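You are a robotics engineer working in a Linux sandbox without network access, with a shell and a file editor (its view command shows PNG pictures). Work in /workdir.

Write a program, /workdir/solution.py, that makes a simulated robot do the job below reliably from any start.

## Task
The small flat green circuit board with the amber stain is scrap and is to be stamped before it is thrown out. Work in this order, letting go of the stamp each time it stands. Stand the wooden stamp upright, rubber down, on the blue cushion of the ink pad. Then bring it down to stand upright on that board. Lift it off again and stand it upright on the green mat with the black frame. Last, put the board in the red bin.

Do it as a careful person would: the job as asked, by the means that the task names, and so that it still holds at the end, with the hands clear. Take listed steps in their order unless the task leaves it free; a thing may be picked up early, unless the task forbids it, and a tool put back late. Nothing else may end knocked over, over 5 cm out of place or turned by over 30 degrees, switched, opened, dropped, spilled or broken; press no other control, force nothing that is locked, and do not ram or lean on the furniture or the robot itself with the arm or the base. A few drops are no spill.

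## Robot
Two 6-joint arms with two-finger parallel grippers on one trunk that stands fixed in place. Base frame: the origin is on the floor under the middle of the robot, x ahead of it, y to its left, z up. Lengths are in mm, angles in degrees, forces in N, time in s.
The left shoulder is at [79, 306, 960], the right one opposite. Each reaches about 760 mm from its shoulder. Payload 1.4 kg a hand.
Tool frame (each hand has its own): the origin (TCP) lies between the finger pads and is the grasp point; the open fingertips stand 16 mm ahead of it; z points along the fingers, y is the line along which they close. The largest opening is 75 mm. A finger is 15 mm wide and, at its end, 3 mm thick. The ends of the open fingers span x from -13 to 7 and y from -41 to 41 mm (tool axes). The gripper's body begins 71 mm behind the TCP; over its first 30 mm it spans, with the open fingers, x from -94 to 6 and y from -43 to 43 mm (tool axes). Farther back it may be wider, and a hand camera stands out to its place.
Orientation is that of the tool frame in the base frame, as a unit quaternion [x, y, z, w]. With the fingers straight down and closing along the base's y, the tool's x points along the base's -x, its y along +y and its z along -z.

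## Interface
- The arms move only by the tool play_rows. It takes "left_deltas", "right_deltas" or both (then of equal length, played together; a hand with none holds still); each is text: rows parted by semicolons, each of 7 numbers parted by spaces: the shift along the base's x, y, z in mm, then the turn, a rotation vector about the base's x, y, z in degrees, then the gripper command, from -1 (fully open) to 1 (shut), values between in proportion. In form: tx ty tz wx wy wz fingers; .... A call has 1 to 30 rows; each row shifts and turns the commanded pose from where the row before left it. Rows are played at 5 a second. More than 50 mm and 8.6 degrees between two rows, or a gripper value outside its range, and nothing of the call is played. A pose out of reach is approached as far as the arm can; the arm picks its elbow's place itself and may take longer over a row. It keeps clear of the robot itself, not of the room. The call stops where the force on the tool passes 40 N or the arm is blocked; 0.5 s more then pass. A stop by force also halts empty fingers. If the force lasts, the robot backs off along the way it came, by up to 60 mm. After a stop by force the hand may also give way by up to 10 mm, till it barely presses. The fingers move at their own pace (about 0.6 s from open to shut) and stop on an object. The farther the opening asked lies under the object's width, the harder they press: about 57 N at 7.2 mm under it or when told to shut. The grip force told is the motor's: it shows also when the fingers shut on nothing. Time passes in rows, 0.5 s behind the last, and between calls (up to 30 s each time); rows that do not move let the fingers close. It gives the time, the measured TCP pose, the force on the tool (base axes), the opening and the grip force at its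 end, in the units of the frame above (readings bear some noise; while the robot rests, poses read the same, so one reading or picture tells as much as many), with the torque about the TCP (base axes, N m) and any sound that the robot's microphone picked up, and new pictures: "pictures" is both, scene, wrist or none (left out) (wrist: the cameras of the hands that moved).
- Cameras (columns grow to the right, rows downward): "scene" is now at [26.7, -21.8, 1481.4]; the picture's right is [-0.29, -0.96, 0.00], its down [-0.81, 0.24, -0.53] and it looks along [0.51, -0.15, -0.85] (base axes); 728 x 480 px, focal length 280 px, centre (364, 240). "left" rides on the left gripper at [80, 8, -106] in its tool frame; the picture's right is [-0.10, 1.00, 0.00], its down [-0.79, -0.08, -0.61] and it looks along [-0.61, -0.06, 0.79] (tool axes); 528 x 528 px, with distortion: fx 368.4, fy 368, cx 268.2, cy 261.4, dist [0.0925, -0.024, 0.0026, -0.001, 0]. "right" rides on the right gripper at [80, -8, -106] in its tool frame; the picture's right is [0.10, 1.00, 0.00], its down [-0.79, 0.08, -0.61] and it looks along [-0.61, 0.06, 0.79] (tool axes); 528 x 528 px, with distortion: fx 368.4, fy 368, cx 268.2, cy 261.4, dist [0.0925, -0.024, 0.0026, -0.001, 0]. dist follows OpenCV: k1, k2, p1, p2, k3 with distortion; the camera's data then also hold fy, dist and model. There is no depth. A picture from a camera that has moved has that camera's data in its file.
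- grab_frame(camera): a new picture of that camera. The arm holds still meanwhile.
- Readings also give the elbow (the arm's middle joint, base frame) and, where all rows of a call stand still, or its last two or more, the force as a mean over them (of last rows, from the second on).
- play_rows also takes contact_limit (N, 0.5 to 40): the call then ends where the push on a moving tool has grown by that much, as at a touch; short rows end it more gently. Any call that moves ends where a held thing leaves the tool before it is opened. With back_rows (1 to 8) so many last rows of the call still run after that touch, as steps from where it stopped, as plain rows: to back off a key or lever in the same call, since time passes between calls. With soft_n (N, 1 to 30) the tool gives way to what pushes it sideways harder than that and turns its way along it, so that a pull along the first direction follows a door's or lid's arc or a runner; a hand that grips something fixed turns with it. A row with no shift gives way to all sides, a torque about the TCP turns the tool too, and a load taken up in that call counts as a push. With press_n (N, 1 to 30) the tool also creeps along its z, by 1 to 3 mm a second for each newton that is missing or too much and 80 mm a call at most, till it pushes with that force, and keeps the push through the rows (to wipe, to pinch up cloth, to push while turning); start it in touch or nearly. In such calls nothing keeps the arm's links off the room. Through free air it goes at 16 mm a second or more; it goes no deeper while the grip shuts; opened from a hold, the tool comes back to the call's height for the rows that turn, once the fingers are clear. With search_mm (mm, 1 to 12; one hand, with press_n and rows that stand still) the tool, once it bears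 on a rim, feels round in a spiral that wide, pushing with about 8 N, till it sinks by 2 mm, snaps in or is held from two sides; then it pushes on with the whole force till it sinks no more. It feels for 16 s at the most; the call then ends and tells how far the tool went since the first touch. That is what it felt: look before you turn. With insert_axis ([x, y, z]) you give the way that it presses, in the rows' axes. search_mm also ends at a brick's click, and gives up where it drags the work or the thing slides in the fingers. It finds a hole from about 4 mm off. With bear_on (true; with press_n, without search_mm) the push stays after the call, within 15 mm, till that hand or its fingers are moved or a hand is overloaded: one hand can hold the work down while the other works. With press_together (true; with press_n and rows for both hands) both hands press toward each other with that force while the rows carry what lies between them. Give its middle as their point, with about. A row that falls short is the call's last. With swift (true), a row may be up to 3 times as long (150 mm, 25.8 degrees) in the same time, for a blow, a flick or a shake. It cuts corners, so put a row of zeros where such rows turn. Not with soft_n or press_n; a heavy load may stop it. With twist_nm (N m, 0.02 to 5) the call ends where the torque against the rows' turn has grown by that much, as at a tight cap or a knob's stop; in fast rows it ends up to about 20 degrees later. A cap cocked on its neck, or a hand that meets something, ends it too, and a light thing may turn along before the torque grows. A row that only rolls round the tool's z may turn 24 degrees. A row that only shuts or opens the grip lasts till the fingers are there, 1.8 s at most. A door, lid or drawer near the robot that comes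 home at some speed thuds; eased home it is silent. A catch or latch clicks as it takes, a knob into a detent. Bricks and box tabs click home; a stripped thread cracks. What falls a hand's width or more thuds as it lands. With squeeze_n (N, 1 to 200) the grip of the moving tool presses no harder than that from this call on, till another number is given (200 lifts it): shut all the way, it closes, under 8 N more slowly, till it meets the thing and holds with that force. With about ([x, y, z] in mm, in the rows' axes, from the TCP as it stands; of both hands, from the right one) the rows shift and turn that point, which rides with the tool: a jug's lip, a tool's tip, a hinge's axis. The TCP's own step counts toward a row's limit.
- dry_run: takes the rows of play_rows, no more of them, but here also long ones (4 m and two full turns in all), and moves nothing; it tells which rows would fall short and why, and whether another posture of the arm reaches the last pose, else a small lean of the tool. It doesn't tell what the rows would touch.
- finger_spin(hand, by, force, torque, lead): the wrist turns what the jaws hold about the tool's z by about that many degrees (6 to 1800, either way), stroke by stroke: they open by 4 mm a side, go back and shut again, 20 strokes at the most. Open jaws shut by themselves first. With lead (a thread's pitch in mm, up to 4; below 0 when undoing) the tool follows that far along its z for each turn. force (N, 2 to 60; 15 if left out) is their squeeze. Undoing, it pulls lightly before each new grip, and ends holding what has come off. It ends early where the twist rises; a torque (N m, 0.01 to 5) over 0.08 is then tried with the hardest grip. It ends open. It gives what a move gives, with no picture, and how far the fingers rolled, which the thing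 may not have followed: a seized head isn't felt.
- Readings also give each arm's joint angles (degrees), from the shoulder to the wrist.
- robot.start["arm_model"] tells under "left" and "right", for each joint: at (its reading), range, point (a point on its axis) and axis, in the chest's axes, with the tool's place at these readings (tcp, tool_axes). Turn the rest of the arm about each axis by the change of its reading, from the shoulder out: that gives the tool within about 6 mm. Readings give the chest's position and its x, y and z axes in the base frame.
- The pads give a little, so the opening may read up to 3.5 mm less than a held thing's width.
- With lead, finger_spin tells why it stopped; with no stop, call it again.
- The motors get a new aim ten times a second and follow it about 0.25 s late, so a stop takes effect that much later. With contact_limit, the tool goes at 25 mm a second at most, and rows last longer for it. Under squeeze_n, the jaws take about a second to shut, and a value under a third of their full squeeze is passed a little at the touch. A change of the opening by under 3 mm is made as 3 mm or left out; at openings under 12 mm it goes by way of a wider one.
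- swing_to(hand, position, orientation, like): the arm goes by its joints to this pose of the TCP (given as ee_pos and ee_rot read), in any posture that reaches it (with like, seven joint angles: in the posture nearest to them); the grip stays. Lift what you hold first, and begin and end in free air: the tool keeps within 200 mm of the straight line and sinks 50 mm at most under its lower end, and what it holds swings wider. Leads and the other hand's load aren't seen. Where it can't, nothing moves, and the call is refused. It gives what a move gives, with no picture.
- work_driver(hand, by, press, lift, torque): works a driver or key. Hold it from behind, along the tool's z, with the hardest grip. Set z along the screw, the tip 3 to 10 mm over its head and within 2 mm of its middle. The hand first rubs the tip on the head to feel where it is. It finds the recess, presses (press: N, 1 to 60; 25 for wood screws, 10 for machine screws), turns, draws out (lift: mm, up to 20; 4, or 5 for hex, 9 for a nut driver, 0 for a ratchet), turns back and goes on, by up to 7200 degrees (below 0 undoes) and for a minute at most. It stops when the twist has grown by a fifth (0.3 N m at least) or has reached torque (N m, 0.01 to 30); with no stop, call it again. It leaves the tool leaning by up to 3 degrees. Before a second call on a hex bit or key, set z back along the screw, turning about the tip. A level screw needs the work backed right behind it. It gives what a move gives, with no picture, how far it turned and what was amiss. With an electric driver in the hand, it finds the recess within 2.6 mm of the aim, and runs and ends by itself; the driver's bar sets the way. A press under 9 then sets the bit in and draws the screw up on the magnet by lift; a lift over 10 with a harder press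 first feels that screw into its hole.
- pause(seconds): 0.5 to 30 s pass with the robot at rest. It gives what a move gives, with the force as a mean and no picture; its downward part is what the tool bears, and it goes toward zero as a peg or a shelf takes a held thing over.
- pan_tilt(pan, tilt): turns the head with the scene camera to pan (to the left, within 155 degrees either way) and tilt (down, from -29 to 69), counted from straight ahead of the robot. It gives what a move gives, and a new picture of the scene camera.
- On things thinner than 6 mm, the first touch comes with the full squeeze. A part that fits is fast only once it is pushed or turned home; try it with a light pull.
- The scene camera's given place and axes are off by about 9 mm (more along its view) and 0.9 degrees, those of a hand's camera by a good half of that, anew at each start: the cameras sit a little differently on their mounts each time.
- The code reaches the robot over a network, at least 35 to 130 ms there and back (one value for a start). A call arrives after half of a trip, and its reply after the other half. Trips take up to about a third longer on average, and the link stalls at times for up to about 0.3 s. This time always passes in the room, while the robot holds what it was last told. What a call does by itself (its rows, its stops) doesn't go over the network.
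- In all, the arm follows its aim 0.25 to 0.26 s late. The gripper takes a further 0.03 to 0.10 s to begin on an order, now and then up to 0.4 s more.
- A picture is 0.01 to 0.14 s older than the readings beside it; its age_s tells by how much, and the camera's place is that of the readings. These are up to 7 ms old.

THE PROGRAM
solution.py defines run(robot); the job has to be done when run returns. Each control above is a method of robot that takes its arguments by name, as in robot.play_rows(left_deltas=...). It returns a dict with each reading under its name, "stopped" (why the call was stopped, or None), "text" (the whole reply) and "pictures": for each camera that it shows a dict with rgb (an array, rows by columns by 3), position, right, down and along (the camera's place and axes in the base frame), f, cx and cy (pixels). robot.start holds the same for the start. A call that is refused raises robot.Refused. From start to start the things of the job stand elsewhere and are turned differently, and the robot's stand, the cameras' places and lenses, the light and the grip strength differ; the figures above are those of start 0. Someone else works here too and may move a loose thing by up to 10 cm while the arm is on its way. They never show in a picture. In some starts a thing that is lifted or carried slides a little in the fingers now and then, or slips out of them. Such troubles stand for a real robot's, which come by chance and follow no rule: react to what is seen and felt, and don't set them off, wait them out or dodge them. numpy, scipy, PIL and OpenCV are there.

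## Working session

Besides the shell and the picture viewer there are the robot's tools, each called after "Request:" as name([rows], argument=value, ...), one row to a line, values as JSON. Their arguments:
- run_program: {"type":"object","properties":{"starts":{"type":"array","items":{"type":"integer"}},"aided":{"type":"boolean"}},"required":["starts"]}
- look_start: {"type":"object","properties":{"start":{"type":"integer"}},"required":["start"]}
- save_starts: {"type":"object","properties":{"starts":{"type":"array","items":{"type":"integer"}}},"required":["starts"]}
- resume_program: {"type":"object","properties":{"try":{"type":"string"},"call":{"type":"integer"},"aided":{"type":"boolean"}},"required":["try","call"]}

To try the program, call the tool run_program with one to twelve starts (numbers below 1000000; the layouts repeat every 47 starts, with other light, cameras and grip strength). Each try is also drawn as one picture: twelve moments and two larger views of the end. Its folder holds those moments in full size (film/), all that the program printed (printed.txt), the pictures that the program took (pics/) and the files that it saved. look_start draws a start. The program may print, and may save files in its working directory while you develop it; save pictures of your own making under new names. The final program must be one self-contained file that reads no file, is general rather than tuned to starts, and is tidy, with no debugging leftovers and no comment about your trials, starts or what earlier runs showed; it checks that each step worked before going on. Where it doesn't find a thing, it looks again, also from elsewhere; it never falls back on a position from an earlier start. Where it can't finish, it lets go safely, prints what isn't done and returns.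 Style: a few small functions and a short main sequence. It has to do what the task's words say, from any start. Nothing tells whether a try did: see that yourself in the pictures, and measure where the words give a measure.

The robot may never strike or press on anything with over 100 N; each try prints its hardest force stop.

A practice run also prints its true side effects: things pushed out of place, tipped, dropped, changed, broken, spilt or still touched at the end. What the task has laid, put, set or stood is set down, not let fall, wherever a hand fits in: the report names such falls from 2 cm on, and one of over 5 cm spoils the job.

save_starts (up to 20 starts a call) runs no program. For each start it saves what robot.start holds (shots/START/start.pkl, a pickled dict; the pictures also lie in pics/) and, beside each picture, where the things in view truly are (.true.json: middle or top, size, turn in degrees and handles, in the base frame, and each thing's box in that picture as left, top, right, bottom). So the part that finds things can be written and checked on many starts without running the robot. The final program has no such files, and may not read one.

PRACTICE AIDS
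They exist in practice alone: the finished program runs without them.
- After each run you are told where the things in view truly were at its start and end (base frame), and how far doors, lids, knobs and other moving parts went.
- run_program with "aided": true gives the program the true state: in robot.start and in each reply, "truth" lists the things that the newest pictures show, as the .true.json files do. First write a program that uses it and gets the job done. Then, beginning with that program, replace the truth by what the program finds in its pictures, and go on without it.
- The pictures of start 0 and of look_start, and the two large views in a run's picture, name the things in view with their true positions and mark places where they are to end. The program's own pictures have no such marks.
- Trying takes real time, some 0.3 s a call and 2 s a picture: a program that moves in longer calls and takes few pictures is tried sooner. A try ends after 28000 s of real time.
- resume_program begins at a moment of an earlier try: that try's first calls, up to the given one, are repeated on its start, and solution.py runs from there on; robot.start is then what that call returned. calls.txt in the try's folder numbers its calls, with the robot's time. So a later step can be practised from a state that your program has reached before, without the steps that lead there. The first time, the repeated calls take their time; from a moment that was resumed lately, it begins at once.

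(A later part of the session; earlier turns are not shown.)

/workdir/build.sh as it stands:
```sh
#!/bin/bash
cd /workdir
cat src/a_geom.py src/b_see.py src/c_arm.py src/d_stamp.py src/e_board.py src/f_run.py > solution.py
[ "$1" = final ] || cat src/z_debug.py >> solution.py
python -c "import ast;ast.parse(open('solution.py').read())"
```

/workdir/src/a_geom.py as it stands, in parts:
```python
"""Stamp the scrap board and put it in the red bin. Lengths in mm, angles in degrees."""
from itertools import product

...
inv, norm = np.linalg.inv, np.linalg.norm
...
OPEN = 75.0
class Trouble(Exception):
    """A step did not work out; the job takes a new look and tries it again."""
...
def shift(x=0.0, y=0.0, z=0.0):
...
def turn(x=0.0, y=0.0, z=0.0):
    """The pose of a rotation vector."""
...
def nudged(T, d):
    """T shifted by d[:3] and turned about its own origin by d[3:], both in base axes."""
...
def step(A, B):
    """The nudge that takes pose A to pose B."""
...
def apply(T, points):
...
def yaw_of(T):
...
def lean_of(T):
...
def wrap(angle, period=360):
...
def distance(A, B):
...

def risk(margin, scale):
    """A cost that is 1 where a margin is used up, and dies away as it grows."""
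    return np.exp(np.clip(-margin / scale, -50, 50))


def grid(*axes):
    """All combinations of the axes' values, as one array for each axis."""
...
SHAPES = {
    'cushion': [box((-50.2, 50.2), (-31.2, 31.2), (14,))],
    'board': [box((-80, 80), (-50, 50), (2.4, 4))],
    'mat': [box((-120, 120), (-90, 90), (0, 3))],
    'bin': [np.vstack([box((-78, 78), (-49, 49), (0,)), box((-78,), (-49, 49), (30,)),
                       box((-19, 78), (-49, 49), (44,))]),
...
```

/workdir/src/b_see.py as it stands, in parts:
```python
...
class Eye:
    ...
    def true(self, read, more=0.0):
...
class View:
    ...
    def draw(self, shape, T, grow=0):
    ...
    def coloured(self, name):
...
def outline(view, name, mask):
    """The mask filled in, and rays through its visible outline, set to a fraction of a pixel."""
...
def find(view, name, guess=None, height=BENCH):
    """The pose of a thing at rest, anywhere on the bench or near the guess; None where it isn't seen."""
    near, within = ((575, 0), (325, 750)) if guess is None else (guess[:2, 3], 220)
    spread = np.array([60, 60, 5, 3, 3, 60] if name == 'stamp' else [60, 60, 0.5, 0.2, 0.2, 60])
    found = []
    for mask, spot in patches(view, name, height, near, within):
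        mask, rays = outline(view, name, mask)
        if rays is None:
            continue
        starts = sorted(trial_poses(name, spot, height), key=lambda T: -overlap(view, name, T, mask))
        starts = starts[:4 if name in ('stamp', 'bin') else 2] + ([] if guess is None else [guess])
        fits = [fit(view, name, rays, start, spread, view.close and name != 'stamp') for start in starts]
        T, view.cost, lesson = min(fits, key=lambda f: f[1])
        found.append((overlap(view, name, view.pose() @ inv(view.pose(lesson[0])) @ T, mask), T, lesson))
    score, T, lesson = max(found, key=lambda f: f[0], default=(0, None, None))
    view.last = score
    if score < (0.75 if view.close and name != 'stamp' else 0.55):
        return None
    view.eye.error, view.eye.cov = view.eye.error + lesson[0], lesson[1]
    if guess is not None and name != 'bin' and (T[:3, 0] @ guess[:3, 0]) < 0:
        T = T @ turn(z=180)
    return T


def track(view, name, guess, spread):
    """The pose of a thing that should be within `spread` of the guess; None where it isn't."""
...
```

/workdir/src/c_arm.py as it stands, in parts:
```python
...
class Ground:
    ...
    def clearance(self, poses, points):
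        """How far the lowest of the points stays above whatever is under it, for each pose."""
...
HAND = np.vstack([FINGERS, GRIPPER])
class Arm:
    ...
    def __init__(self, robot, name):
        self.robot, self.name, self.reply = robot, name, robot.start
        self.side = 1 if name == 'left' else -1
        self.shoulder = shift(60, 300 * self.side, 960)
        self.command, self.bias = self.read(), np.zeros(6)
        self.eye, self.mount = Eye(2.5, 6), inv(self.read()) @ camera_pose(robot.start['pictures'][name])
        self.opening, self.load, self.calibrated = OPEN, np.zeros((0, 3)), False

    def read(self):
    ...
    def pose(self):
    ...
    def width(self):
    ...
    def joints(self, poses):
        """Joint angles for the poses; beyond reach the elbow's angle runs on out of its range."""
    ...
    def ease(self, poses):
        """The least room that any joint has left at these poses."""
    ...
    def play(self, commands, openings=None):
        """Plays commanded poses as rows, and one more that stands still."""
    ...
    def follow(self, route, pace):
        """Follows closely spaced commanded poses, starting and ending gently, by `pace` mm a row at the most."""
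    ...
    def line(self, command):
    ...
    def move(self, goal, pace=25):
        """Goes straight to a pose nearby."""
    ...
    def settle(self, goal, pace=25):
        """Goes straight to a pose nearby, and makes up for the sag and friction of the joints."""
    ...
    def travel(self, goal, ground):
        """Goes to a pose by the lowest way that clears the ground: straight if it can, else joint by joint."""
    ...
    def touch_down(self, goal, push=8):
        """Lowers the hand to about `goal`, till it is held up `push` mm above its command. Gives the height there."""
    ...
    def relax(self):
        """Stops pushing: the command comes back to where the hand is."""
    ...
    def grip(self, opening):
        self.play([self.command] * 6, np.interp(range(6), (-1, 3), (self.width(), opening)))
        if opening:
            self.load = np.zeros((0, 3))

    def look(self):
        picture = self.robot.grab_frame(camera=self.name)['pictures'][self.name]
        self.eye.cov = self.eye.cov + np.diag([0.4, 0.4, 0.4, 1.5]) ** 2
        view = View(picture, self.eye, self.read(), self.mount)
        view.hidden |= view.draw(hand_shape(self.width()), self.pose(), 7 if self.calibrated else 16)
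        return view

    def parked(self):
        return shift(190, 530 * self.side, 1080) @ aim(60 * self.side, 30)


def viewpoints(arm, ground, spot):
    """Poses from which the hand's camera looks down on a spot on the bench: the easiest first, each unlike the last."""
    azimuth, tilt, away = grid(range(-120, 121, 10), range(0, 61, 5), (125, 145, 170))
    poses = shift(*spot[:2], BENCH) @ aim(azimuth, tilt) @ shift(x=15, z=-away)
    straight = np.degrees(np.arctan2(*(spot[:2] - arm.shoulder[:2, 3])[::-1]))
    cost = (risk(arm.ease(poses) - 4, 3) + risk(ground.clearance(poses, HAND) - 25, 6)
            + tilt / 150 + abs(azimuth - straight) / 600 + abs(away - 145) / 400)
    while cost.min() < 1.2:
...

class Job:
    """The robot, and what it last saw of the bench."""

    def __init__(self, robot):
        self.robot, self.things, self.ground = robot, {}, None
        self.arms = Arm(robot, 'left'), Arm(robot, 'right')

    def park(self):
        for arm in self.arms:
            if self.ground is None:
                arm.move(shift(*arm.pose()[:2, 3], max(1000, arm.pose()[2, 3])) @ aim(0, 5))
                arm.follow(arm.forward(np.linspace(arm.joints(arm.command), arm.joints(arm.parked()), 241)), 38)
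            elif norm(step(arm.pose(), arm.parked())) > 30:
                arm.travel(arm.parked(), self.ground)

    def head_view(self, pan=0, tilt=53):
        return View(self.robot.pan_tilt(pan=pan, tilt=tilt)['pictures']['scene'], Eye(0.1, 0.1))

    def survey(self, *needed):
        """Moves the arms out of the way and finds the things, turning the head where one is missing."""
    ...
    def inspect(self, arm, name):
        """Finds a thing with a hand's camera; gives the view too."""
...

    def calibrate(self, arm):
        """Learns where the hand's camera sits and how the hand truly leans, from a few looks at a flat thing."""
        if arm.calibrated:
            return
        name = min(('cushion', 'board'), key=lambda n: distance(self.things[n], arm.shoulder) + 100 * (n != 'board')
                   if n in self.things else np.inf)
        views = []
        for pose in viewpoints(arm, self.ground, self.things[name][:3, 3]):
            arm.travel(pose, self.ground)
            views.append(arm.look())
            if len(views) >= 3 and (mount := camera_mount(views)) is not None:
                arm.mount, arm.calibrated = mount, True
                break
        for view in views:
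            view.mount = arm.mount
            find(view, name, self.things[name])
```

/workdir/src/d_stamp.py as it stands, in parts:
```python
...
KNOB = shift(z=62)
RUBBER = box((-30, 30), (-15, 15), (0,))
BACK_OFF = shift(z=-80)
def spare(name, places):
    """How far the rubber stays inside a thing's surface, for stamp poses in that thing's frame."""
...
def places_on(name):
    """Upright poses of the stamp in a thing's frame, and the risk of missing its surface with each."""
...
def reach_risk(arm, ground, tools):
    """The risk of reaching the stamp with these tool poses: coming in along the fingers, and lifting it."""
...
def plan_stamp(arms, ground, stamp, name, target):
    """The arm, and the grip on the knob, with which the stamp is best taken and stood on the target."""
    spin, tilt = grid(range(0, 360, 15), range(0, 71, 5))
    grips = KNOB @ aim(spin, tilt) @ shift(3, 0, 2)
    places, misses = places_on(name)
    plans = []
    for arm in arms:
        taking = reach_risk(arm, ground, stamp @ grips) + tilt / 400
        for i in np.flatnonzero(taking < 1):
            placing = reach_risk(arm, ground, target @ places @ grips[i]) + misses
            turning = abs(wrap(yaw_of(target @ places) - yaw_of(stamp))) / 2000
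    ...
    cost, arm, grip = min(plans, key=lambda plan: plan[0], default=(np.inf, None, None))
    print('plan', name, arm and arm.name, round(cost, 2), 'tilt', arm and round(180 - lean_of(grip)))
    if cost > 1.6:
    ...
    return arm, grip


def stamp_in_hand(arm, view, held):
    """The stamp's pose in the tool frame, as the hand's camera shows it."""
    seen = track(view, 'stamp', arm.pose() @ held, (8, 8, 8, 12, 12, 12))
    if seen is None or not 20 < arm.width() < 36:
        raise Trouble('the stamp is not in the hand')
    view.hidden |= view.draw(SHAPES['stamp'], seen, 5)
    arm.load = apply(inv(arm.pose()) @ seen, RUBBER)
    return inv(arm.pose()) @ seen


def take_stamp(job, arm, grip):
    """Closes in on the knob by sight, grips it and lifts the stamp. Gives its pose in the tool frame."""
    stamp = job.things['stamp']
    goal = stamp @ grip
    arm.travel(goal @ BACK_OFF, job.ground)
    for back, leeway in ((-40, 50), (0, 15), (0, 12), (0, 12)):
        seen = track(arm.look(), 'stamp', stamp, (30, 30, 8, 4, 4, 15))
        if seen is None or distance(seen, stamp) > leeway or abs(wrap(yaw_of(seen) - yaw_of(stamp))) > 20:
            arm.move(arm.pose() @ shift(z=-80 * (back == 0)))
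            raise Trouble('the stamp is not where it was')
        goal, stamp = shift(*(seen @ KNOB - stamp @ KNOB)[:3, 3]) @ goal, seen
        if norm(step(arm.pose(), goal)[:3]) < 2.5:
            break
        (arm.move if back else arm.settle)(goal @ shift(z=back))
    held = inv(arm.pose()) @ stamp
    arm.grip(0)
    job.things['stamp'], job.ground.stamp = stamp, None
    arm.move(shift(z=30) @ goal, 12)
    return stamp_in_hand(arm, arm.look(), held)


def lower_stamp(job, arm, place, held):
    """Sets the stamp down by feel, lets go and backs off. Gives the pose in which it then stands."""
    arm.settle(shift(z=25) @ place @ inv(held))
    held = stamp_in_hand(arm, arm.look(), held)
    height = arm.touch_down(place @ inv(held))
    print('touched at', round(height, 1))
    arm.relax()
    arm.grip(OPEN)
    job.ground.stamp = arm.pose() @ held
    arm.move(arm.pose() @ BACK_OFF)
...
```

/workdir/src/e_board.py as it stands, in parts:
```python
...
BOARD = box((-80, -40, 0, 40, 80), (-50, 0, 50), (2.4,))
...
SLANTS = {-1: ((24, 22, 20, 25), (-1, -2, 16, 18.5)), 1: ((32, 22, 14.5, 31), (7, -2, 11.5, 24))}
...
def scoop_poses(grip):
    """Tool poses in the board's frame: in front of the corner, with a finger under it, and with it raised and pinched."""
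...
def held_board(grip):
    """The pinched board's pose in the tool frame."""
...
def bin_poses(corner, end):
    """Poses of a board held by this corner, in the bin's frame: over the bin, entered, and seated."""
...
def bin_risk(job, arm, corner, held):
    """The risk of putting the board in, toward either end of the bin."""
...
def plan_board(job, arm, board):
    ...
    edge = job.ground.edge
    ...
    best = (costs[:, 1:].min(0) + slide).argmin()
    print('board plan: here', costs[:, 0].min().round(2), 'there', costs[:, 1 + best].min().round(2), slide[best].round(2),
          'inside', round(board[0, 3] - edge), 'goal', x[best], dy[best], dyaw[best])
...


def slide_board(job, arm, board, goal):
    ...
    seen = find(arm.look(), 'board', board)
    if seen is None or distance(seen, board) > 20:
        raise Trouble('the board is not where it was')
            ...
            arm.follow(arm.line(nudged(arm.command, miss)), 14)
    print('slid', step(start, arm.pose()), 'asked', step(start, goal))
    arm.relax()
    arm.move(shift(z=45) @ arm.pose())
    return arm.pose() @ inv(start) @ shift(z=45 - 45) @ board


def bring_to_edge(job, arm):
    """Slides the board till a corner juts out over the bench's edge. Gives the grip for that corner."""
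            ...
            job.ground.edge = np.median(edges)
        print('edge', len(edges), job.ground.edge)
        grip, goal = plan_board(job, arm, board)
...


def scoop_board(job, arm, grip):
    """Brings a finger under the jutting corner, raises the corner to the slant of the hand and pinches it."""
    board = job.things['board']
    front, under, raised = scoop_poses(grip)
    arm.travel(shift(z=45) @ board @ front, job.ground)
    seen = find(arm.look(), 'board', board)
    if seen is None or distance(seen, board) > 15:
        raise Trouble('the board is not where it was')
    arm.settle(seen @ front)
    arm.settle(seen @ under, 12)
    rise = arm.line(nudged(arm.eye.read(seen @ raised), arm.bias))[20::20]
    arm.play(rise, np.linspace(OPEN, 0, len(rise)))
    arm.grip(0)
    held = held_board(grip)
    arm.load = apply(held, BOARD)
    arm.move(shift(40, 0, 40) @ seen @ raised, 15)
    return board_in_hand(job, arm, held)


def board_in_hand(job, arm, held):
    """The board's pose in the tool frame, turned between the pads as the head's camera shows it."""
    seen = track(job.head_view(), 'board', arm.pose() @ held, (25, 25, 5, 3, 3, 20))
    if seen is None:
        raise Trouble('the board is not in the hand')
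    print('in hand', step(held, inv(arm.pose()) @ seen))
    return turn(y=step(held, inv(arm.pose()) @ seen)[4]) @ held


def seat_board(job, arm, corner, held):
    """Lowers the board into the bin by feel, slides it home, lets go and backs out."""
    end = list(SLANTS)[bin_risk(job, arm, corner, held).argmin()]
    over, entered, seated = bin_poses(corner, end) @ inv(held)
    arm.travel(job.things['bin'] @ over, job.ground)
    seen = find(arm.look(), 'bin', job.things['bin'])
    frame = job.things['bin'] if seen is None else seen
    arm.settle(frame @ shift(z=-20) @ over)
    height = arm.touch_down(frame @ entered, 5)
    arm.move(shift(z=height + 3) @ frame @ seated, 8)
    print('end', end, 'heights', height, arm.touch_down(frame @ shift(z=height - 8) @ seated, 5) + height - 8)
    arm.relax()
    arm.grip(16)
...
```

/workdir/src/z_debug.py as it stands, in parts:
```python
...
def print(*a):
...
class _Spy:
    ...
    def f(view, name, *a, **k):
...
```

View /workdir/v/a.png

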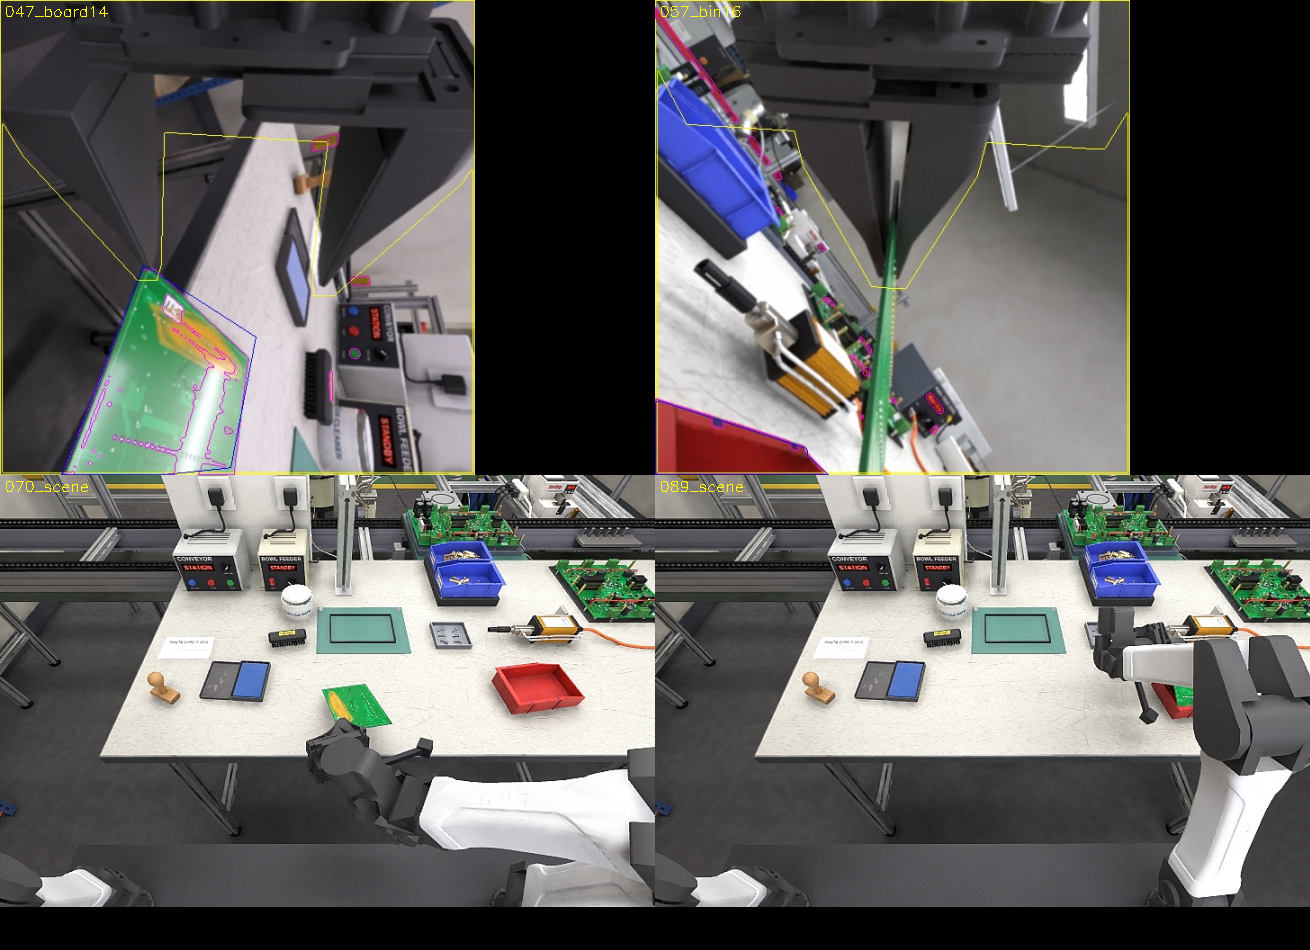

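```bash
cd /workdir && cp -r src src_v1 && python - <<'E'
import re
def sub(f, a, b, n=1):
    s=open(f).read(); assert s.count(a)>=1, (f,a); s=s.replace(a,b) if n==0 else s.replace(a,b,n); open(f,'w').write(s)
A,B,C,D,Eb,F=[f'src/{n}.py' for n in ('a_geom','b_see','c_arm','d_stamp','e_board','f_run')]
sub(A,'''def risk(margin, scale):''','''def agree(A, B, reach, angle=10):
    """Whether a thing seen at A, if seen at all, is still where it was at B."""
    return A is not None and distance(A, B) < reach and abs(wrap(yaw_of(A) - yaw_of(B))) < angle


def risk(margin, scale):''')
sub(B,'''        T, view.cost, lesson = min(fits, key=lambda f: f[1])
''','''        T, view.cost, lesson = min(fits, key=lambda f: f[1] + (0 if guess is None else distance(f[0], guess) / 15))
''')
sub(C,'''        self.opening, self.load, self.calibrated = OPEN, np.zeros((0, 3)), False
''','''        self.opening, self.calibrated, self.last_look = OPEN, False, self.joints(self.read())
        self.load, self.way_back = np.zeros((0, 3)), []
''')
sub(C,'''                self.command, self.bias = self.read(), np.zeros(6)
                raise''','''                self.command, self.bias = self.read(), np.zeros(6)
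                raise''')
sub(C,'''        if opening:
            self.load = np.zeros((0, 3))

    def look(self):
        picture = self.robot.grab_frame(camera=self.name)['pictures'][self.name]
        self.eye.cov = self.eye.cov + np.diag([0.4, 0.4, 0.4, 1.5]) ** 2
''','''        if opening:
            self.load, self.way_back = np.zeros((0, 3)), []

    def let_go(self, ground):
        """Puts what the hand holds back where it was taken from, opens the hand and draws it away."""
        way = self.way_back
        if way:
            self.travel(shift(z=30) @ self.eye.true(way[0]), ground)
            self.follow(self.line(way[0]), 8)
        elif ground.clearance(self.pose(), HAND) > 60:
            return self.grip(OPEN)
        self.grip(OPEN)
        for command in way[1:] or [shift(z=25) @ self.command @ shift(z=-50)]:
            self.follow(self.line(command), 15)

    def look(self):
        """A view from the hand's camera. The more the posture has changed, the less its known error is trusted."""
        picture = self.robot.grab_frame(camera=self.name)['pictures'][self.name]
        change, self.last_look = norm(self.joints(self.read()) - self.last_look), self.joints(self.read())
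        self.eye.cov = self.eye.cov + np.diag((0.3 + change / 40) * np.array([1, 1, 1, 4])) ** 2
''')
sub(C,'''class Job:''','''def vantage(arm, ground, pose, points):
    """A pose near the given one and of the same bearing, from which the hand's camera sees all the points."""
    x, y, z = grid(range(-120, 121, 20), range(-120, 121, 20), (0, 25, 50))
    poses = shift(x, y, z) @ pose
    p = apply(inv(poses @ arm.mount), points)
    beyond = (abs(p[..., :2] / p[..., 2:].clip(5) - (0, -0.2)) - (0.62, 0.42)).max(-1).clip(0).mean(-1)
    return poses[(risk(arm.ease(poses) - 2, 3) + risk(ground.clearance(poses, np.vstack([HAND, arm.load])) - 22, 6)
                  + 6 * beyond + norm([x, y, z], axis=0) / 400).argmin()]


class Job:''')
sub(C,'''    def calibrate(self, arm):''','''    def sight(self, arm, name, tool):
        """Finds a thing again with the hand turned as it will work on it; `tool` is that pose in the thing's frame."""
        before = self.things[name]
        arm.travel(vantage(arm, self.ground, before @ tool, apply(before, np.vstack(SHAPES[name]))), self.ground)
        seen = find(arm.look(), name, before)
        if seen is None:
            raise Trouble(f'the {name} is not where it was')
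        self.things[name] = seen
        return seen

    def calibrate(self, arm):''')

s=open(D).read()
i=s.index('def stamp_in_hand'); 
s=s[:i]+'''def stamp_in_hand(arm, view, held):
    """The stamp's pose in the tool frame, as the hand's camera shows it."""
    if not 15 < arm.width() < 40:
        arm.way_back = []
        raise Trouble('the stamp is not in the hand')
    seen = track(view, 'stamp', arm.pose() @ held, (8, 8, 8, 12, 12, 12))
    if seen is None:
        raise Trouble('the stamp is not seen in the hand')
    view.hidden |= view.draw(SHAPES['stamp'], seen, 5)
    arm.load = apply(inv(arm.pose()) @ seen, RUBBER)
    return inv(arm.pose()) @ seen


def take_stamp(job, arm, grip):
    """Closes in on the knob by sight, grips it and lifts the stamp. Gives its pose in the tool frame."""
    stamp = job.things['stamp']
    goal = stamp @ grip
    arm.travel(goal @ BACK_OFF, job.ground)
    for back, leeway in ((-40, 50), (0, 15), (0, 12), (0, 12)):
        seen = track(arm.look(), 'stamp', stamp, (30, 30, 8, 4, 4, 15))
        if not agree(seen, stamp, leeway, 20):
            raise Trouble('the stamp is not where it was')
        goal, stamp = shift(*(seen @ KNOB - stamp @ KNOB)[:3, 3]) @ goal, seen
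        if norm(step(arm.pose(), goal)[:3]) < 2.5:
            break
        (arm.move if back else arm.settle)(goal @ shift(z=back))
    held = inv(arm.pose()) @ stamp
    arm.grip(0)
    arm.way_back, job.ground.stamp = [arm.command, arm.command @ BACK_OFF], None
    arm.move(shift(z=30) @ goal, 12)
    return stamp_in_hand(arm, arm.look(), held)


def stamp_and_target(job, arm, name, held):
    """The stamp's pose in the hand, and whether the target, which is found anew, lies about where it did."""
    view, before = arm.look(), job.things[name]
    held = stamp_in_hand(arm, view, held)
    seen = find(view, name, before)
    if seen is None:
        raise Trouble(f'the {name} is not where it was')
    job.things[name] = seen
    return held, before


def carry_stamp(job, arm, name, held):
    """Brings the stamp over the target by sight. Gives the place for the stamp, and its pose in the hand."""
    places, misses = places_on(name)
    for _ in range(4):
        place = places[(reach_risk(arm, job.ground, job.things[name] @ places @ inv(held)) + misses).argmin()]
        arm.travel(job.things[name] @ place @ inv(held) @ shift(z=-60), job.ground)
        held, before = stamp_and_target(job, arm, name, held)
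        if agree(job.things[name], before, 45):
            arm.settle(shift(z=25) @ job.things[name] @ place @ inv(held))
            held, before = stamp_and_target(job, arm, name, held)
            if agree(job.things[name], before, 15):
                return job.things[name] @ place, held
    raise Trouble(f'the {name} keeps moving')


def lower_stamp(job, arm, name, place, held):
    """Sets the stamp down by feel, lets go, backs off and makes sure that it stands on the target."""
    height = arm.touch_down(place @ inv(held))
    print('  touched at', round(height, 1))
    arm.relax()
    arm.grip(OPEN)
    job.ground.stamp = arm.pose() @ held
    arm.move(arm.pose() @ BACK_OFF)
    view = arm.look()
    stands = track(view, 'stamp', job.ground.stamp, (10, 10, 5, 6, 6, 10))
    if stands is None or lean_of(stands) > 12:
        raise Trouble('the stamp does not stand upright')
    view.hidden |= view.draw(SHAPES['stamp'], stands, 5)
    target = track(view, name, job.things[name], (15, 15, 5, 2, 2, 5))
    if target is None or spare(name, inv(target) @ stands) < -3:
        raise Trouble(f'the stamp does not stand on the {name}')


def stand_stamp(job, name):
    """Takes the stamp from wherever it is and stands it on the named thing."""
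    job.survey('stamp', name)
    arm, grip = plan_stamp(job.arms, job.ground, job.things['stamp'], name, job.things[name])
    job.ground.stamp = job.things['stamp']
    job.calibrate(arm)
    held = take_stamp(job, arm, grip)
    lower_stamp(job, arm, name, *carry_stamp(job, arm, name, held))


'''
s=s.replace("    print('plan', name","    print('  plan', name")
s=s.replace('''    spin, tilt = grid(range(0, 360, 15), range(0, 71, 5))
''','''    ground.stamp = None
    spin, tilt = grid(range(0, 360, 15), range(0, 71, 5))
''')
open(D,'w').write(s)

s=open(Eb).read()
s=s.replace("print('board plan","print('  board plan").replace("print('slid'","print('  slid'").replace("print('edge'","print('  edge'")
s=s.replace(" @ shift(z=45 - 45)","").replace("    if seen is None or distance(seen, board) > 20:","    if not agree(seen, board, 20):")
i=s.index('def scoop_board')
s=s[:i]+'''def scoop_board(job, arm, grip):
    """Brings a finger under the jutting corner, raises the corner to the slant of the hand and pinches it."""
    front, under, raised = scoop_poses(grip)
    before = job.things['board']
    board = job.sight(arm, 'board', shift(z=45) @ front)
    if not agree(board, before, 50, 15):
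        raise Trouble('the board is not where it was')
    job.ground.edge += board[0, 3] - before[0, 3]
    arm.travel(shift(z=45) @ board @ front, job.ground)
    before, board = board, find(arm.look(), 'board', board)
    if not agree(board, before, 20):
        raise Trouble('the board is not where it was')
    arm.settle(board @ front)
    way = [arm.command]
    arm.settle(board @ under, 12)
    way.append(arm.command)
    rise = arm.line(nudged(arm.eye.read(board @ raised), arm.bias))[20::20]
    arm.play(rise, np.linspace(OPEN, 0, len(rise)))
    arm.grip(0)
    held = held_board(grip)
    arm.load, arm.way_back = apply(held, BOARD), [arm.command, *way[::-1]]
    arm.move(shift(40, 0, 40) @ board @ raised, 15)
    return board_in_hand(job, arm, held)


def board_in_hand(job, arm, held):
    """The board's pose in the tool frame, turned between the pads as the head's camera shows it."""
    seen = track(job.head_view(), 'board', arm.pose() @ held, (25, 25, 5, 3, 3, 20))
    if seen is None:
        raise Trouble('the board is not seen in the hand')
    print('  in hand', step(held, inv(arm.pose()) @ seen))
    return turn(y=step(held, inv(arm.pose()) @ seen)[4]) @ held


def carry_board(job, arm, corner, held):
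    """Brings the board over the bin by sight. Gives the tool poses for putting it in."""
    for _ in range(4):
        before = job.things['bin']
        over, entered, seated = bin_poses(corner, list(SLANTS)[bin_risk(job, arm, corner, held).argmin()]) @ inv(held)
        frame = job.sight(arm, 'bin', over)
        if agree(frame, before, 45):
            arm.travel(frame @ over, job.ground)
            seen = track(arm.look(), 'bin', frame, (6, 6, 4, 1, 1, 2))
            frame = frame if seen is None else seen
            arm.settle(frame @ shift(z=-20) @ over)
            return frame @ entered, frame @ seated
    raise Trouble('the bin keeps moving')


def seat_board(arm, entered, seated):
    """Lowers the board into the bin by feel, slides it home, lets go and backs out."""
    height = arm.touch_down(entered, 5)
    arm.move(shift(z=height + 3) @ seated, 8)
    print('  heights', height, arm.touch_down(shift(z=height - 8) @ seated, 5) + height - 8)
    arm.relax()
    arm.grip(16)
    arm.move(arm.pose() @ shift(z=-60), 10)


def board_in_bin(job):
    """Whether the head's camera shows the board's green within the bin's outline."""
    job.survey('bin')
    view = job.head_view()
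    return (view.coloured('board') & view.draw(SHAPES['bin'], job.things['bin'])).sum() > 200


def bin_board(job):
    """Gets the board off the bench by way of the bench's edge, and puts it in the bin."""
    arm = job.arms[1]
    job.survey('board', 'bin')
    job.calibrate(arm)
    job.inspect(arm, 'bin')
    grip = bring_to_edge(job, arm)
    held = scoop_board(job, arm, grip)
    seat_board(arm, *carry_board(job, arm, grip[0], held))


'''
open(Eb,'w').write(s)
open(F,'w').write('''# ---------------------------------------------------------------- the job

def attempt(job, action, *args):
    """Tries a step a few times, with empty hands and a new look each time. Tells whether it was done."""
    for _ in range(5):
        try:
            action(job, *args)
            return True
        except (Trouble, job.robot.Refused) as trouble:
            print(f'Setback: {trouble}.')
            job.let_go()
    return False


def run(robot):
    job = Job(robot)
    steps = [(f'stand the stamp on the {name}', stand_stamp, name) for name in ('cushion', 'board', 'mat')]
    steps.append(('put the board in the bin', bin_board))
    while steps and attempt(job, *steps[0][1:]):
        steps.pop(0)
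    attempt(job, Job.park)
    print('Not done: ' + '; '.join(step[0] for step in steps) + '.' if steps else 'Done.')
''')
sub(C,'''    def head_view(self''','''    def let_go(self):
        for arm, _ in product(self.arms, range(2)):
            with suppress(Trouble, self.robot.Refused):
                if self.ground is not None and norm(step(arm.pose(), arm.parked())) > 30:
                    arm.let_go(self.ground)

    def head_view(self''')
sub(A,'from itertools import product','from contextlib import suppress\nfrom itertools import product')
E
sed -n '/def let_go(self):/,/def head_view/p' src/c_arm.py; ./build.sh
```

```text
    def let_go(self):
        for arm, _ in product(self.arms, range(2)):
            with suppress(Trouble, self.robot.Refused):
                if self.ground is not None and norm(step(arm.pose(), arm.parked())) > 30:
                    arm.let_go(self.ground)

    def head_view(self, pan=0, tilt=53):
```

```bash
cd /workdir && python - <<'E'
def sub(f, a, b):
    s=open(f).read(); assert s.count(a)==1, (f,a); open(f,'w').write(s.replace(a,b))
A,B,C,D,Eb,F=[f'src/{n}.py' for n in ('a_geom','b_see','c_arm','d_stamp','e_board','f_run')]
sub(C,'''        for arm, _ in product(self.arms, range(2)):
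            with suppress(Trouble, self.robot.Refused):
                if self.ground is not None and norm(step(arm.pose(), arm.parked())) > 30:
                    arm.let_go(self.ground)
''','''        for arm in self.arms:
            with suppress(Trouble, self.robot.Refused):
                arm.let_go(self.ground)
''')
sub(C,'''        way = self.way_back
        if way:
            self.travel(shift(z=30) @ self.eye.true(way[0]), ground)
            self.follow(self.line(way[0]), 8)
        elif ground.clearance(self.pose(), HAND) > 60:
            return self.grip(OPEN)
        self.grip(OPEN)
        for command in way[1:] or [shift(z=25) @ self.command @ shift(z=-50)]:
            self.follow(self.line(command), 15)
''','''        way = []
        with suppress(Trouble):
            if self.way_back:
                self.travel(shift(z=30) @ self.eye.true(self.way_back[0]), ground)
                self.follow(self.line(self.way_back[0]), 8)
                way = self.way_back[1:]
        self.grip(OPEN)
        if ground is not None and ground.clearance(self.pose(), HAND) < 60:
            for command in way or [shift(z=15) @ self.command @ shift(z=-60)]:
                self.follow(self.line(command), 15)
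''')
sub(Eb,'''    seat_board(arm, *carry_board(job, arm, grip[0], held))
''','''    seat_board(arm, *carry_board(job, arm, grip[0], held))
    print('in bin', board_in_bin(job))
''')
E
./build.sh; python t_plan.py 0 2>&1 | tail -3
```

```text
42 left 0.24 tilt 25 | left 0.09 tilt 25 | right 0.34 tilt 65 0.7s
44 left 0.2 tilt 25 | left 0.13 tilt 25 | left 0.38 tilt 65 0.7s
46 left 0.26 tilt 40 | right 0.2 tilt 55 | right 1.24 tilt 65 0.4s
```

Request:
run_program(starts=[0,3,10,17], aided=true)

```text
start 0: the program ran to its end; ended at 277 s after 144 calls; force stops 0; side effects: none; picture: runs/014_start0/film.png
truly, at the start (base frame, mm): rubber stamp middle [509.0, 148.0, 924.0], turned -29.0 degrees; ink pad top [441.0, 44.0, 899.0], turned -103.0 degrees; freshly soldered board middle [457.0, -162.0, 887.0], turned 110.0 degrees; cleaning jig middle [690.0, -200.0, 889.0], turned -90.0 degrees; red reject bin middle [434.0, -469.0, 907.0], turned 87.0 degrees; route card middle [620.0, 250.0, 886.0], turned -90.0 degrees; grey screw dish middle [660.0, -430.0, 892.0], turned -90.0 degrees; ink pad middle [476.0, 36.0, 893.0], turned -103.0 degrees; hexagon socket middle [655.0, -531.0, 916.0], turned to 0.0 degrees (shut 0.0, open 360.0); driver spindle middle [655.0, -555.0, 916.0], slid to -0.0 (shut 0.0, open 8.0); antistatic brush middle [597.0, 30.0, 902.0], turned -80.0 degrees
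truly, at the end (base frame, mm): rubber stamp middle [460.0, -164.0, 929.0], turned -72.0 degrees; ink pad top [441.0, 44.0, 899.0], turned -103.0 degrees; freshly soldered board middle [457.0, -162.0, 887.0], turned 110.0 degrees; cleaning jig middle [690.0, -200.0, 889.0], turned -90.0 degrees; red reject bin top [434.0, -470.0, 888.0], turned 87.0 degrees; red reject bin middle [434.0, -469.0, 907.0], turned 87.0 degrees
truly, parts that move: hexagon socket turns from 0 (shut) to 360 (open) degrees: 0 at the start, 0 to 0 on the way, 0 at the end; driver spindle slides from 0 (shut) to 8 (open) mm: -0 at the start, -0 to -0 on the way, -0 at the end; conveyor main switch turns from -45 (shut) to 45 (open) degrees: 45 at the start, 45 to 45 on the way, 45 at the end; green send button slides from 0 (shut) to 4 (open) mm: -0 at the start, -0 to -0 on the way, -0 at the end; feed rate dial turns from -45 (shut) to 45 (open) degrees: -45 at the start, -45 to -45 on the way, -45 at the end; bowl feeder switch turns from -12 (shut) to 12 (open) degrees: -12 at the start, -12 to -12 on the way, -12 at the end; red stop button slides from 0 (shut) to 4 (open) mm: -0 at the start, -0 to -0 on the way, -0 at the end; blue return button slides from 0 (shut) to 4 (open) mm: -0 at the start, -0 to -0 on the way, -0 at the end
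Setback: the stamp does not stand on the cushion.
Setback: the stamp is not where it was.
Setback: the stamp is not where it was.
Setback: the stamp is not where it was.
Setback: the stamp is not where it was.
Setback: the stamp is not where it was.
Not done: stand the stamp on the mat; put the board in the bin.
end t 276.9 calls 144 cpu 38

start 3: the program ran to its end; ended at 220 s after 116 calls; force stops 0; side effects: none; picture: runs/014_start3/film.png
truly, at the start (base frame, mm): rubber stamp middle [487.0, 275.0, 924.0], turned -106.0 degrees; ink pad top [408.0, 70.0, 899.0], turned -111.0 degrees; freshly soldered board middle [540.0, -124.0, 887.0], turned 73.0 degrees; cleaning jig middle [690.0, -200.0, 889.0], turned -90.0 degrees; red reject bin top [481.0, -442.0, 888.0], turned 2.0 degrees; red reject bin middle [482.0, -442.0, 907.0], turned 2.0 degrees; route card middle [620.0, 250.0, 886.0], turned -90.0 degrees; ink pad middle [442.0, 57.0, 893.0], turned -111.0 degrees; grey screw dish middle [660.0, -430.0, 892.0], turned -90.0 degrees; hexagon socket middle [655.0, -531.0, 916.0], turned to 0.0 degrees (shut 0.0, open 360.0); driver spindle middle [655.0, -555.0, 916.0], slid to -0.0 (shut 0.0, open 8.0); antistatic brush middle [640.0, 76.0, 902.0], turned -80.0 degrees
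truly, at the end (base frame, mm): rubber stamp middle [539.0, -125.0, 929.0], turned -112.0 degrees; ink pad top [408.0, 70.0, 899.0], turned -111.0 degrees; freshly soldered board middle [540.0, -124.0, 887.0], turned 73.0 degrees; cleaning jig middle [690.0, -200.0, 889.0], turned -90.0 degrees; red reject bin top [481.0, -442.0, 888.0], turned 2.0 degrees; red reject bin middle [482.0, -442.0, 907.0], turned 2.0 degrees
truly, parts that move: hexagon socket turns from 0 (shut) to 360 (open) degrees: 0 at the start, 0 to 0 on the way, 0 at the end; driver spindle slides from 0 (shut) to 8 (open) mm: -0 at the start, -0 to -0 on the way, -0 at the end; blue return button slides from 0 (shut) to 4 (open) mm: -0 at the start, -0 to -0 on the way, -0 at the end; red stop button slides from 0 (shut) to 4 (open) mm: -0 at the start, -0 to -0 on the way, -0 at the end; conveyor main switch turns from -45 (shut) to 45 (open) degrees: 45 at the start, 45 to 45 on the way, 45 at the end; green send button slides from 0 (shut) to 4 (open) mm: -0 at the start, -0 to -0 on the way, -0 at the end; bowl feeder switch turns from -12 (shut) to 12 (open) degrees: -12 at the start, -12 to -12 on the way, -12 at the end; feed rate dial turns from -45 (shut) to 45 (open) degrees: -45 at the start, -45 to -45 on the way, -45 at the end
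Setback: the stamp is not where it was.
Setback: the stamp is not where it was.
Setback: the stamp is not where it was.
Setback: the stamp is not where it was.
Setback: the stamp is not where it was.
Not done: stand the stamp on the mat; put the board in the bin.
end t 219.7 calls 116 cpu 27

start 10: the program ran to its end; ended at 274 s after 148 calls; force stops 0; side effects: none; picture: runs/014_start10/film.png
truly, at the start (base frame, mm): rubber stamp middle [469.0, 357.0, 924.0], turned 63.0 degrees; ink pad top [507.0, 169.0, 899.0], turned -4.0 degrees; freshly soldered board middle [478.0, -90.0, 887.0], turned -140.0 degrees; cleaning jig middle [690.0, -100.0, 889.0], turned -90.0 degrees; red reject bin middle [476.0, -476.0, 907.0], turned 99.0 degrees; ink pad middle [510.0, 205.0, 893.0], turned -4.0 degrees; route card middle [620.0, 350.0, 886.0], turned -90.0 degrees; hexagon socket middle [655.0, -431.0, 916.0], turned to 0.0 degrees (shut 0.0, open 360.0); grey screw dish middle [660.0, -330.0, 892.0], turned -90.0 degrees; driver spindle middle [655.0, -455.0, 916.0], slid to -0.0 (shut 0.0, open 8.0); amber standoff driver middle [673.0, -570.0, 913.0], turned -180.0 degrees; antistatic brush middle [640.0, 93.0, 902.0], turned -80.0 degrees
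truly, at the end (base frame, mm): rubber stamp middle [489.0, -93.0, 929.0], turned 27.0 degrees; ink pad top [507.0, 169.0, 899.0], turned -4.0 degrees; freshly soldered board middle [478.0, -90.0, 887.0], turned -140.0 degrees; cleaning jig middle [690.0, -100.0, 889.0], turned -90.0 degrees; red reject bin top [476.0, -477.0, 888.0], turned 99.0 degrees; red reject bin middle [476.0, -476.0, 907.0], turned 99.0 degrees
truly, parts that move: hexagon socket turns from 0 (shut) to 360 (open) degrees: 0 at the start, 0 to 0 on the way, 0 at the end; driver spindle slides from 0 (shut) to 8 (open) mm: -0 at the start, -0 to -0 on the way, -0 at the end; conveyor main switch turns from -45 (shut) to 45 (open) degrees: 45 at the start, 45 to 45 on the way, 45 at the end; bowl feeder switch turns from -12 (shut) to 12 (open) degrees: -12 at the start, -12 to -12 on the way, -12 at the end; green send button slides from 0 (shut) to 4 (open) mm: -0 at the start, -0 to -0 on the way, -0 at the end; feed rate dial turns from -45 (shut) to 45 (open) degrees: -45 at the start, -45 to -45 on the way, -45 at the end; red stop button slides from 0 (shut) to 4 (open) mm: -0 at the start, -0 to -0 on the way, -0 at the end; blue return button slides from 0 (shut) to 4 (open) mm: -0 at the start, -0 to -0 on the way, -0 at the end
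Setback: the stamp is not where it was.
Setback: the stamp is not where it was.
Setback: the stamp is not seen in the hand.
Setback: the stamp is not where it was.
Setback: the stamp is not where it was.
Not done: stand the stamp on the mat; put the board in the bin.
end t 273.6 calls 148 cpu 35

start 17: the program ran to its end; ended at 242 s after 137 calls; force stops 0; side effects: none; picture: runs/014_start17/film.png
truly, at the start (base frame, mm): rubber stamp middle [493.0, 205.0, 924.0], turned 8.0 degrees; ink pad top [373.0, 60.0, 899.0], turned -113.0 degrees; freshly soldered board middle [479.0, -188.0, 887.0], turned -89.0 degrees; cleaning jig middle [690.0, -200.0, 889.0], turned -90.0 degrees; red reject bin middle [411.0, -501.0, 907.0], turned 175.0 degrees; ink pad middle [406.0, 46.0, 893.0], turned -113.0 degrees; route card middle [620.0, 250.0, 886.0], turned -90.0 degrees; antistatic brush middle [577.0, 30.0, 902.0], turned -80.0 degrees; grey screw dish middle [660.0, -430.0, 892.0], turned -90.0 degrees; hexagon socket middle [655.0, -531.0, 916.0], turned to 0.0 degrees (shut 0.0, open 360.0); driver spindle middle [655.0, -555.0, 916.0], slid to -0.0 (shut 0.0, open 8.0)
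truly, at the end (base frame, mm): rubber stamp middle [458.0, -187.0, 929.0], turned 57.0 degrees; ink pad top [373.0, 60.0, 899.0], turned -113.0 degrees; freshly soldered board middle [479.0, -188.0, 887.0], turned -89.0 degrees; cleaning jig middle [690.0, -200.0, 889.0], turned -90.0 degrees; red reject bin top [412.0, -501.0, 888.0], turned 175.0 degrees; red reject bin middle [411.0, -501.0, 907.0], turned 175.0 degrees
truly, parts that move: hexagon socket turns from 0 (shut) to 360 (open) degrees: 0 at the start, 0 to 0 on the way, 0 at the end; driver spindle slides from 0 (shut) to 8 (open) mm: -0 at the start, -0 to -0 on the way, -0 at the end; conveyor main switch turns from -45 (shut) to 45 (open) degrees: 45 at the start, 45 to 45 on the way, 45 at the end; red stop button slides from 0 (shut) to 4 (open) mm: -0 at the start, -0 to -0 on the way, -0 at the end; blue return button slides from 0 (shut) to 4 (open) mm: -0 at the start, -0 to -0 on the way, -0 at the end; green send button slides from 0 (shut) to 4 (open) mm: -0 at the start, -0 to -0 on the way, -0 at the end; bowl feeder switch turns from -12 (shut) to 12 (open) degrees: -12 at the start, -12 to -12 on the way, -12 at the end; feed rate dial turns from -45 (shut) to 45 (open) degrees: -45 at the start, -45 to -45 on the way, -45 at the end
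Setback: the mat is not where it was.
Setback: the stamp is not where it was.
Setback: the stamp is not where it was.
Setback: the stamp is not where it was.
Setback: the stamp is not where it was.
Not done: stand the stamp on the mat; put the board in the bin.
end t 242.4 calls 137 cpu 33
```

```bash
cd /workdir && sed -n 1,60p runs/014_start0/log.txt | cut -c1-170; ls runs/014_start0/dbg | grep stamp | tr '\n' ' '
```

```text
  5 find stamp head ov 0.75 [523.8 149.8 882.2] yaw 150 lean 2.4 err [13.2  1.4] -1 true z 885.0 tilt 0 
  plan cushion left 0.25 tilt 30
  mount (array([-7.2, -1.8,  6.2]), np.float64(2.524094636779126), array([162.1, 224. , 377.8, 203. ]))
  11 find cushion hand ov 0.97 [441.6  39.9 885. ] yaw 75 lean 0.0 err [ 0.6 -4.1] -2 true z 0 tilt None [ 0.6  1.1 -0.2  4. ]
  11 find cushion hand ov 0.96 [442.3  41.7 885. ] yaw 75 lean 0.0 err [ 1.3 -2.3] -2 true z 0 tilt None [ 0.5  0.8 -0.3  3.5]
  11 find cushion hand ov 0.96 [444.1  39.8 885.1] yaw 74 lean 0.1 err [ 3.1 -4.2] -3 true z 0 tilt None [0.9 1.  1.  3.9]
  13 track stamp hand ov 0.87 [514.4 150.2 885.6] yaw 149 lean 2.3 err [4.2 1.3] -2 true z 885.0 tilt 0 
  15 track stamp hand ov 0.86 [513.8 150.7 885.9] yaw 149 lean 2.3 err [3.6 1.8] -2 true z 885.0 tilt 0 
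  18 track stamp hand ov 0.85 [514.1 151.4 886.3] yaw 149 lean 2.2 err [4.  2.5] -2 true z 885.0 tilt 0 
  21 track stamp hand ov 0.81 [509.9 150.7 911.3] yaw 148 lean 3.3 err [4.9 3.6] -2 true z 908.0 tilt 1 
  23 track stamp hand ov 0.79 [432.1  77.2 942.6] yaw 78 lean 1.1 err [ 4.6 -3.4] -2 true z 938.0 tilt 2 
  23 find cushion hand ov 0.98 [440.4  40.7 885. ] yaw 74 lean 0.0 err [-0.6 -3.3] -3 true z 0 tilt None [1.4 1.3 0.1 1.3]
  26 track stamp hand ov 0.79 [441.   39.9 924.2] yaw 74 lean 0.5 err [ 4.9 -4.8] -2 true z 921.0 tilt 4 
  26 find cushion hand ov 0.98 [441.1  40.2 885. ] yaw 76 lean 0.1 err [ 0.1 -3.8] -1 true z 0 tilt None [ 1.4  1.1 -1.1 -0. ]
  touched at 0.7
  37 track stamp hand ov 0.73 [455.9  27.6 894.1] yaw 76 lean 2.1 err [ 5.9 -7.3] -2 true z 899.0 tilt 0 
  37 track cushion hand ov 0.98 [441.7  41.8 883.9] yaw 76 lean 0.2 err [ 0.7 -2.2] -1 true z 0 tilt None [ 1.4  1.1 -1.1 -0. ]
Setback: the stamp does not stand on the cushion.
  41 find stamp head ov 0.65 [476.9  37.4 882.6] yaw 71 lean 1.4 err [25.  1.] -7 true z 899.0 tilt 0 
  41 track stamp head ov 0.61 [465.   36.1 898.8] yaw 71 lean 2.6 err [12.4 -0.6] -7 true z 899.0 tilt 0 
  plan cushion left 0.21 tilt 25
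  43 track stamp hand ov 0.75 [455.2  27.9 892.4] yaw 77 lean 1.9 err [ 5.3 -7.3] -1 true z 899.0 tilt 0 
  45 track stamp hand ov 0.74 [456.1  27.2 893.2] yaw 76 lean 3.2 err [ 6.8 -7.5] -2 true z 899.0 tilt 0 
  50 track stamp hand ov 0.74 [461.3  27.6 892.4] yaw 75 lean 4.2 err [10.7 -5.6] -3 true z 899.0 tilt 0 
  52 track stamp hand ov 0.74 [462.   27.1 891.7] yaw 74 lean 4.5 err [11.  -5.9] -4 true z 899.0 tilt 0 
  55 track stamp hand ov 0.69 [459.   28.1 918.9] yaw 74 lean 4.4 err [10.8 -4.9] -4 true z 926.0 tilt 0 
  57 track stamp hand ov 0.69 [426.   54.3 947.6] yaw 76 lean 1.3 err [ 8.8 -5.9] -5 true z 952.0 tilt 5 
  57 find cushion hand ov 0.98 [441.2  42.9 885. ] yaw 76 lean 0.0 err [ 0.2 -1.1] -1 true z 0 tilt None [ 0.2  2.1 -0.9  2.5]
  60 track stamp hand ov 0.71 [450.4  40.3 915.9] yaw 76 lean 6.0 err [16.5 -5.6] -4 true z 927.0 tilt 3 
  60 find cushion hand ov 0.97 [442.6  44.1 885. ] yaw 76 lean 0.0 err [1.6 0.1] -1 true z 0 tilt None [ 0.5  2.4 -1.2  2.1]
  touched at -12.4
  71 track stamp hand ov 0.79 [439.8  44.1 883. ] yaw 82 lean 6.3 err [16.2 -8.4] 2 true z 899.0 tilt 0 
  71 track cushion hand ov 0.95 [440.5  42.6 884.1] yaw 76 lean 0.5 err [-0.5 -1.4] -1 true z 0 tilt None [ 0.5  2.4 -1.2  2.1]
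  73 find cushion head ov 0.50  
  73 find stamp head ov 0.58 [447.1  51.2 884.1] yaw 81 lean 0.3 err [21.2  2. ] 1 true z 899.0 tilt 0 
  plan board right 0.12 tilt 35
  mount (array([-2.6, -0.5,  3.4]), np.float64(0.6978438752764228), array([162.8, 213. , 371.6, 229. ]))
  79 find board hand ov 0.99 [ 462.9 -160.8  884.9] yaw 115 lean 0.0 err [5.9 1.2] 5 true z 885.0 tilt 0 [-3.5 -3.8  1.3  6.2]
  79 find board hand ov 0.97 [ 468.1 -170.9  885.8] yaw 114 lean 0.2 err [11.1 -8.9] 4 true z 885.0 tilt 0 [-3.5 -3.3  3.4  5.6]
  79 find board hand ov 0.98 [ 456.7 -157.6  885. ] yaw 113 lean 0.4 err [-0.3  4.4] 3 true z 885.0 tilt 0 [-2.5 -3.8  2.5  5.2]
  81 track stamp hand ov 0.70 [452.2  51.2 889. ] yaw 86 lean 4.3 err [23.6  0.8] 6 true z 899.0 tilt 0 
  83 track stamp hand ov 0.71 [452.7  48.6 890.5] yaw 86 lean 4.6 err [23.9 -2. ] 6 true z 899.0 tilt 0 
  87 track stamp hand ov 0.74 [450.1  48.1 892.4] yaw 86 lean 5.1 err [21.2 -2.7] 6 true z 899.0 tilt 0 
  92 track stamp hand ov 0.73 [449.3  49.3 892.6] yaw 87 lean 5.4 err [20.2 -1.6] 7 true z 899.0 tilt 0 
  96 track stamp hand ov 0.74 [448.8  47.7 926.6] yaw 86 lean 4.8 err [20.  -1.9] 6 true z 932.0 tilt 0 
  98 track stamp hand ov 0.74 [ 455.4 -187.6  937.2] yaw 109 lean 0.8 err [10.8  6.8] 6 true z 945.0 tilt 6 
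  98 find board hand ov 0.99 [ 462.9 -162.   884.9] yaw 114 lean 0.1 err [ 5.9 -0. ] 4 true z 885.0 tilt 0 [-0.3 -3.4  0.8  7.8]
  101 track stamp hand ov 0.74 [ 463.  -162.6  915.3] yaw 114 lean 0.4 err [11.2  8.6] 7 true z 920.0 tilt 4 
  101 find board hand ov 0.99 [ 464.7 -160.1  885. ] yaw 115 lean 0.1 err [7.7 1.9] 5 true z 885.0 tilt 0 [-0.2 -3.2  0.7  7.5]
  touched at -7.0
  112 track stamp hand ov 0.81 [ 474.  -148.5  879.8] yaw 112 lean 3.3 err [11.8 15. ] 4 true z 890.0 tilt 0 
  112 track board hand ov 0.98 [ 462.3 -159.7  884.4] yaw 114 lean 0.3 err [5.3 2.3] 4 true z 885.0 tilt 0 [-0.2 -3.2  0.7  7.5]
  115 find stamp head ov 0.62 [ 482.  -163.7  882.8] yaw 98 lean 1.4 err [21.5  1.1] -10 true z 890.0 tilt 0 
  plan mat right 0.3 tilt 60
  117 track stamp hand ov 0.49  
Setback: the stamp is not where it was.
  121 find stamp head ov 0.62 [ 481.7 -163.8  882.8] yaw 98 lean 1.8 err [21.   1.2] -10 true z 890.0 tilt 0 
  plan mat right 0.3 tilt 60
  123 track stamp hand ov 0.49  
Setback: the stamp is not where it was.
005_stamp4_scene.jpg 013_stamp8.jpg 015_stamp9.jpg 018_stamp10.jpg 021_stamp11.jpg 023_stamp12.jpg 026_stamp14.jpg 037_stamp16.jpg 041_stamp22_scene.jpg 041_stamp23_scene.jpg 043_stamp24.jpg 045_stamp25.jpg 050_stamp26.jpg 052_stamp27.jpg 055_stamp28.jpg 057_stamp29.jpg 060_stamp31.jpg 071_stamp33.jpg 073_stamp39_scene.jpg 081_stamp43.jpg 083_stamp44.jpg 087_stamp45.jpg 092_stamp46.jpg 096_stamp47.jpg 098_stamp48.jpg 101_stamp50.jpg 112_stamp52.jpg 115_stamp58_scene.jpg 117_stamp59.jpg 121_stamp64_scene.jpg 123_stamp65.jpg 127_stamp70_scene.jpg 129_stamp71.jpg 133_stamp76_scene.jpg 135_stamp77.jpg 139_stamp82_scene.jpg 141_stamp83.jpg 
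```

```bash
cd /workdir && d=runs/014_start0/dbg && python mont.py v/a.png 3 0.85 $d/018_stamp10.jpg $d/037_stamp16.jpg $d/060_stamp31.jpg $d/087_stamp45.jpg $d/112_stamp52.jpg $d/117_stamp59.jpg
```

```text
(no output)
```

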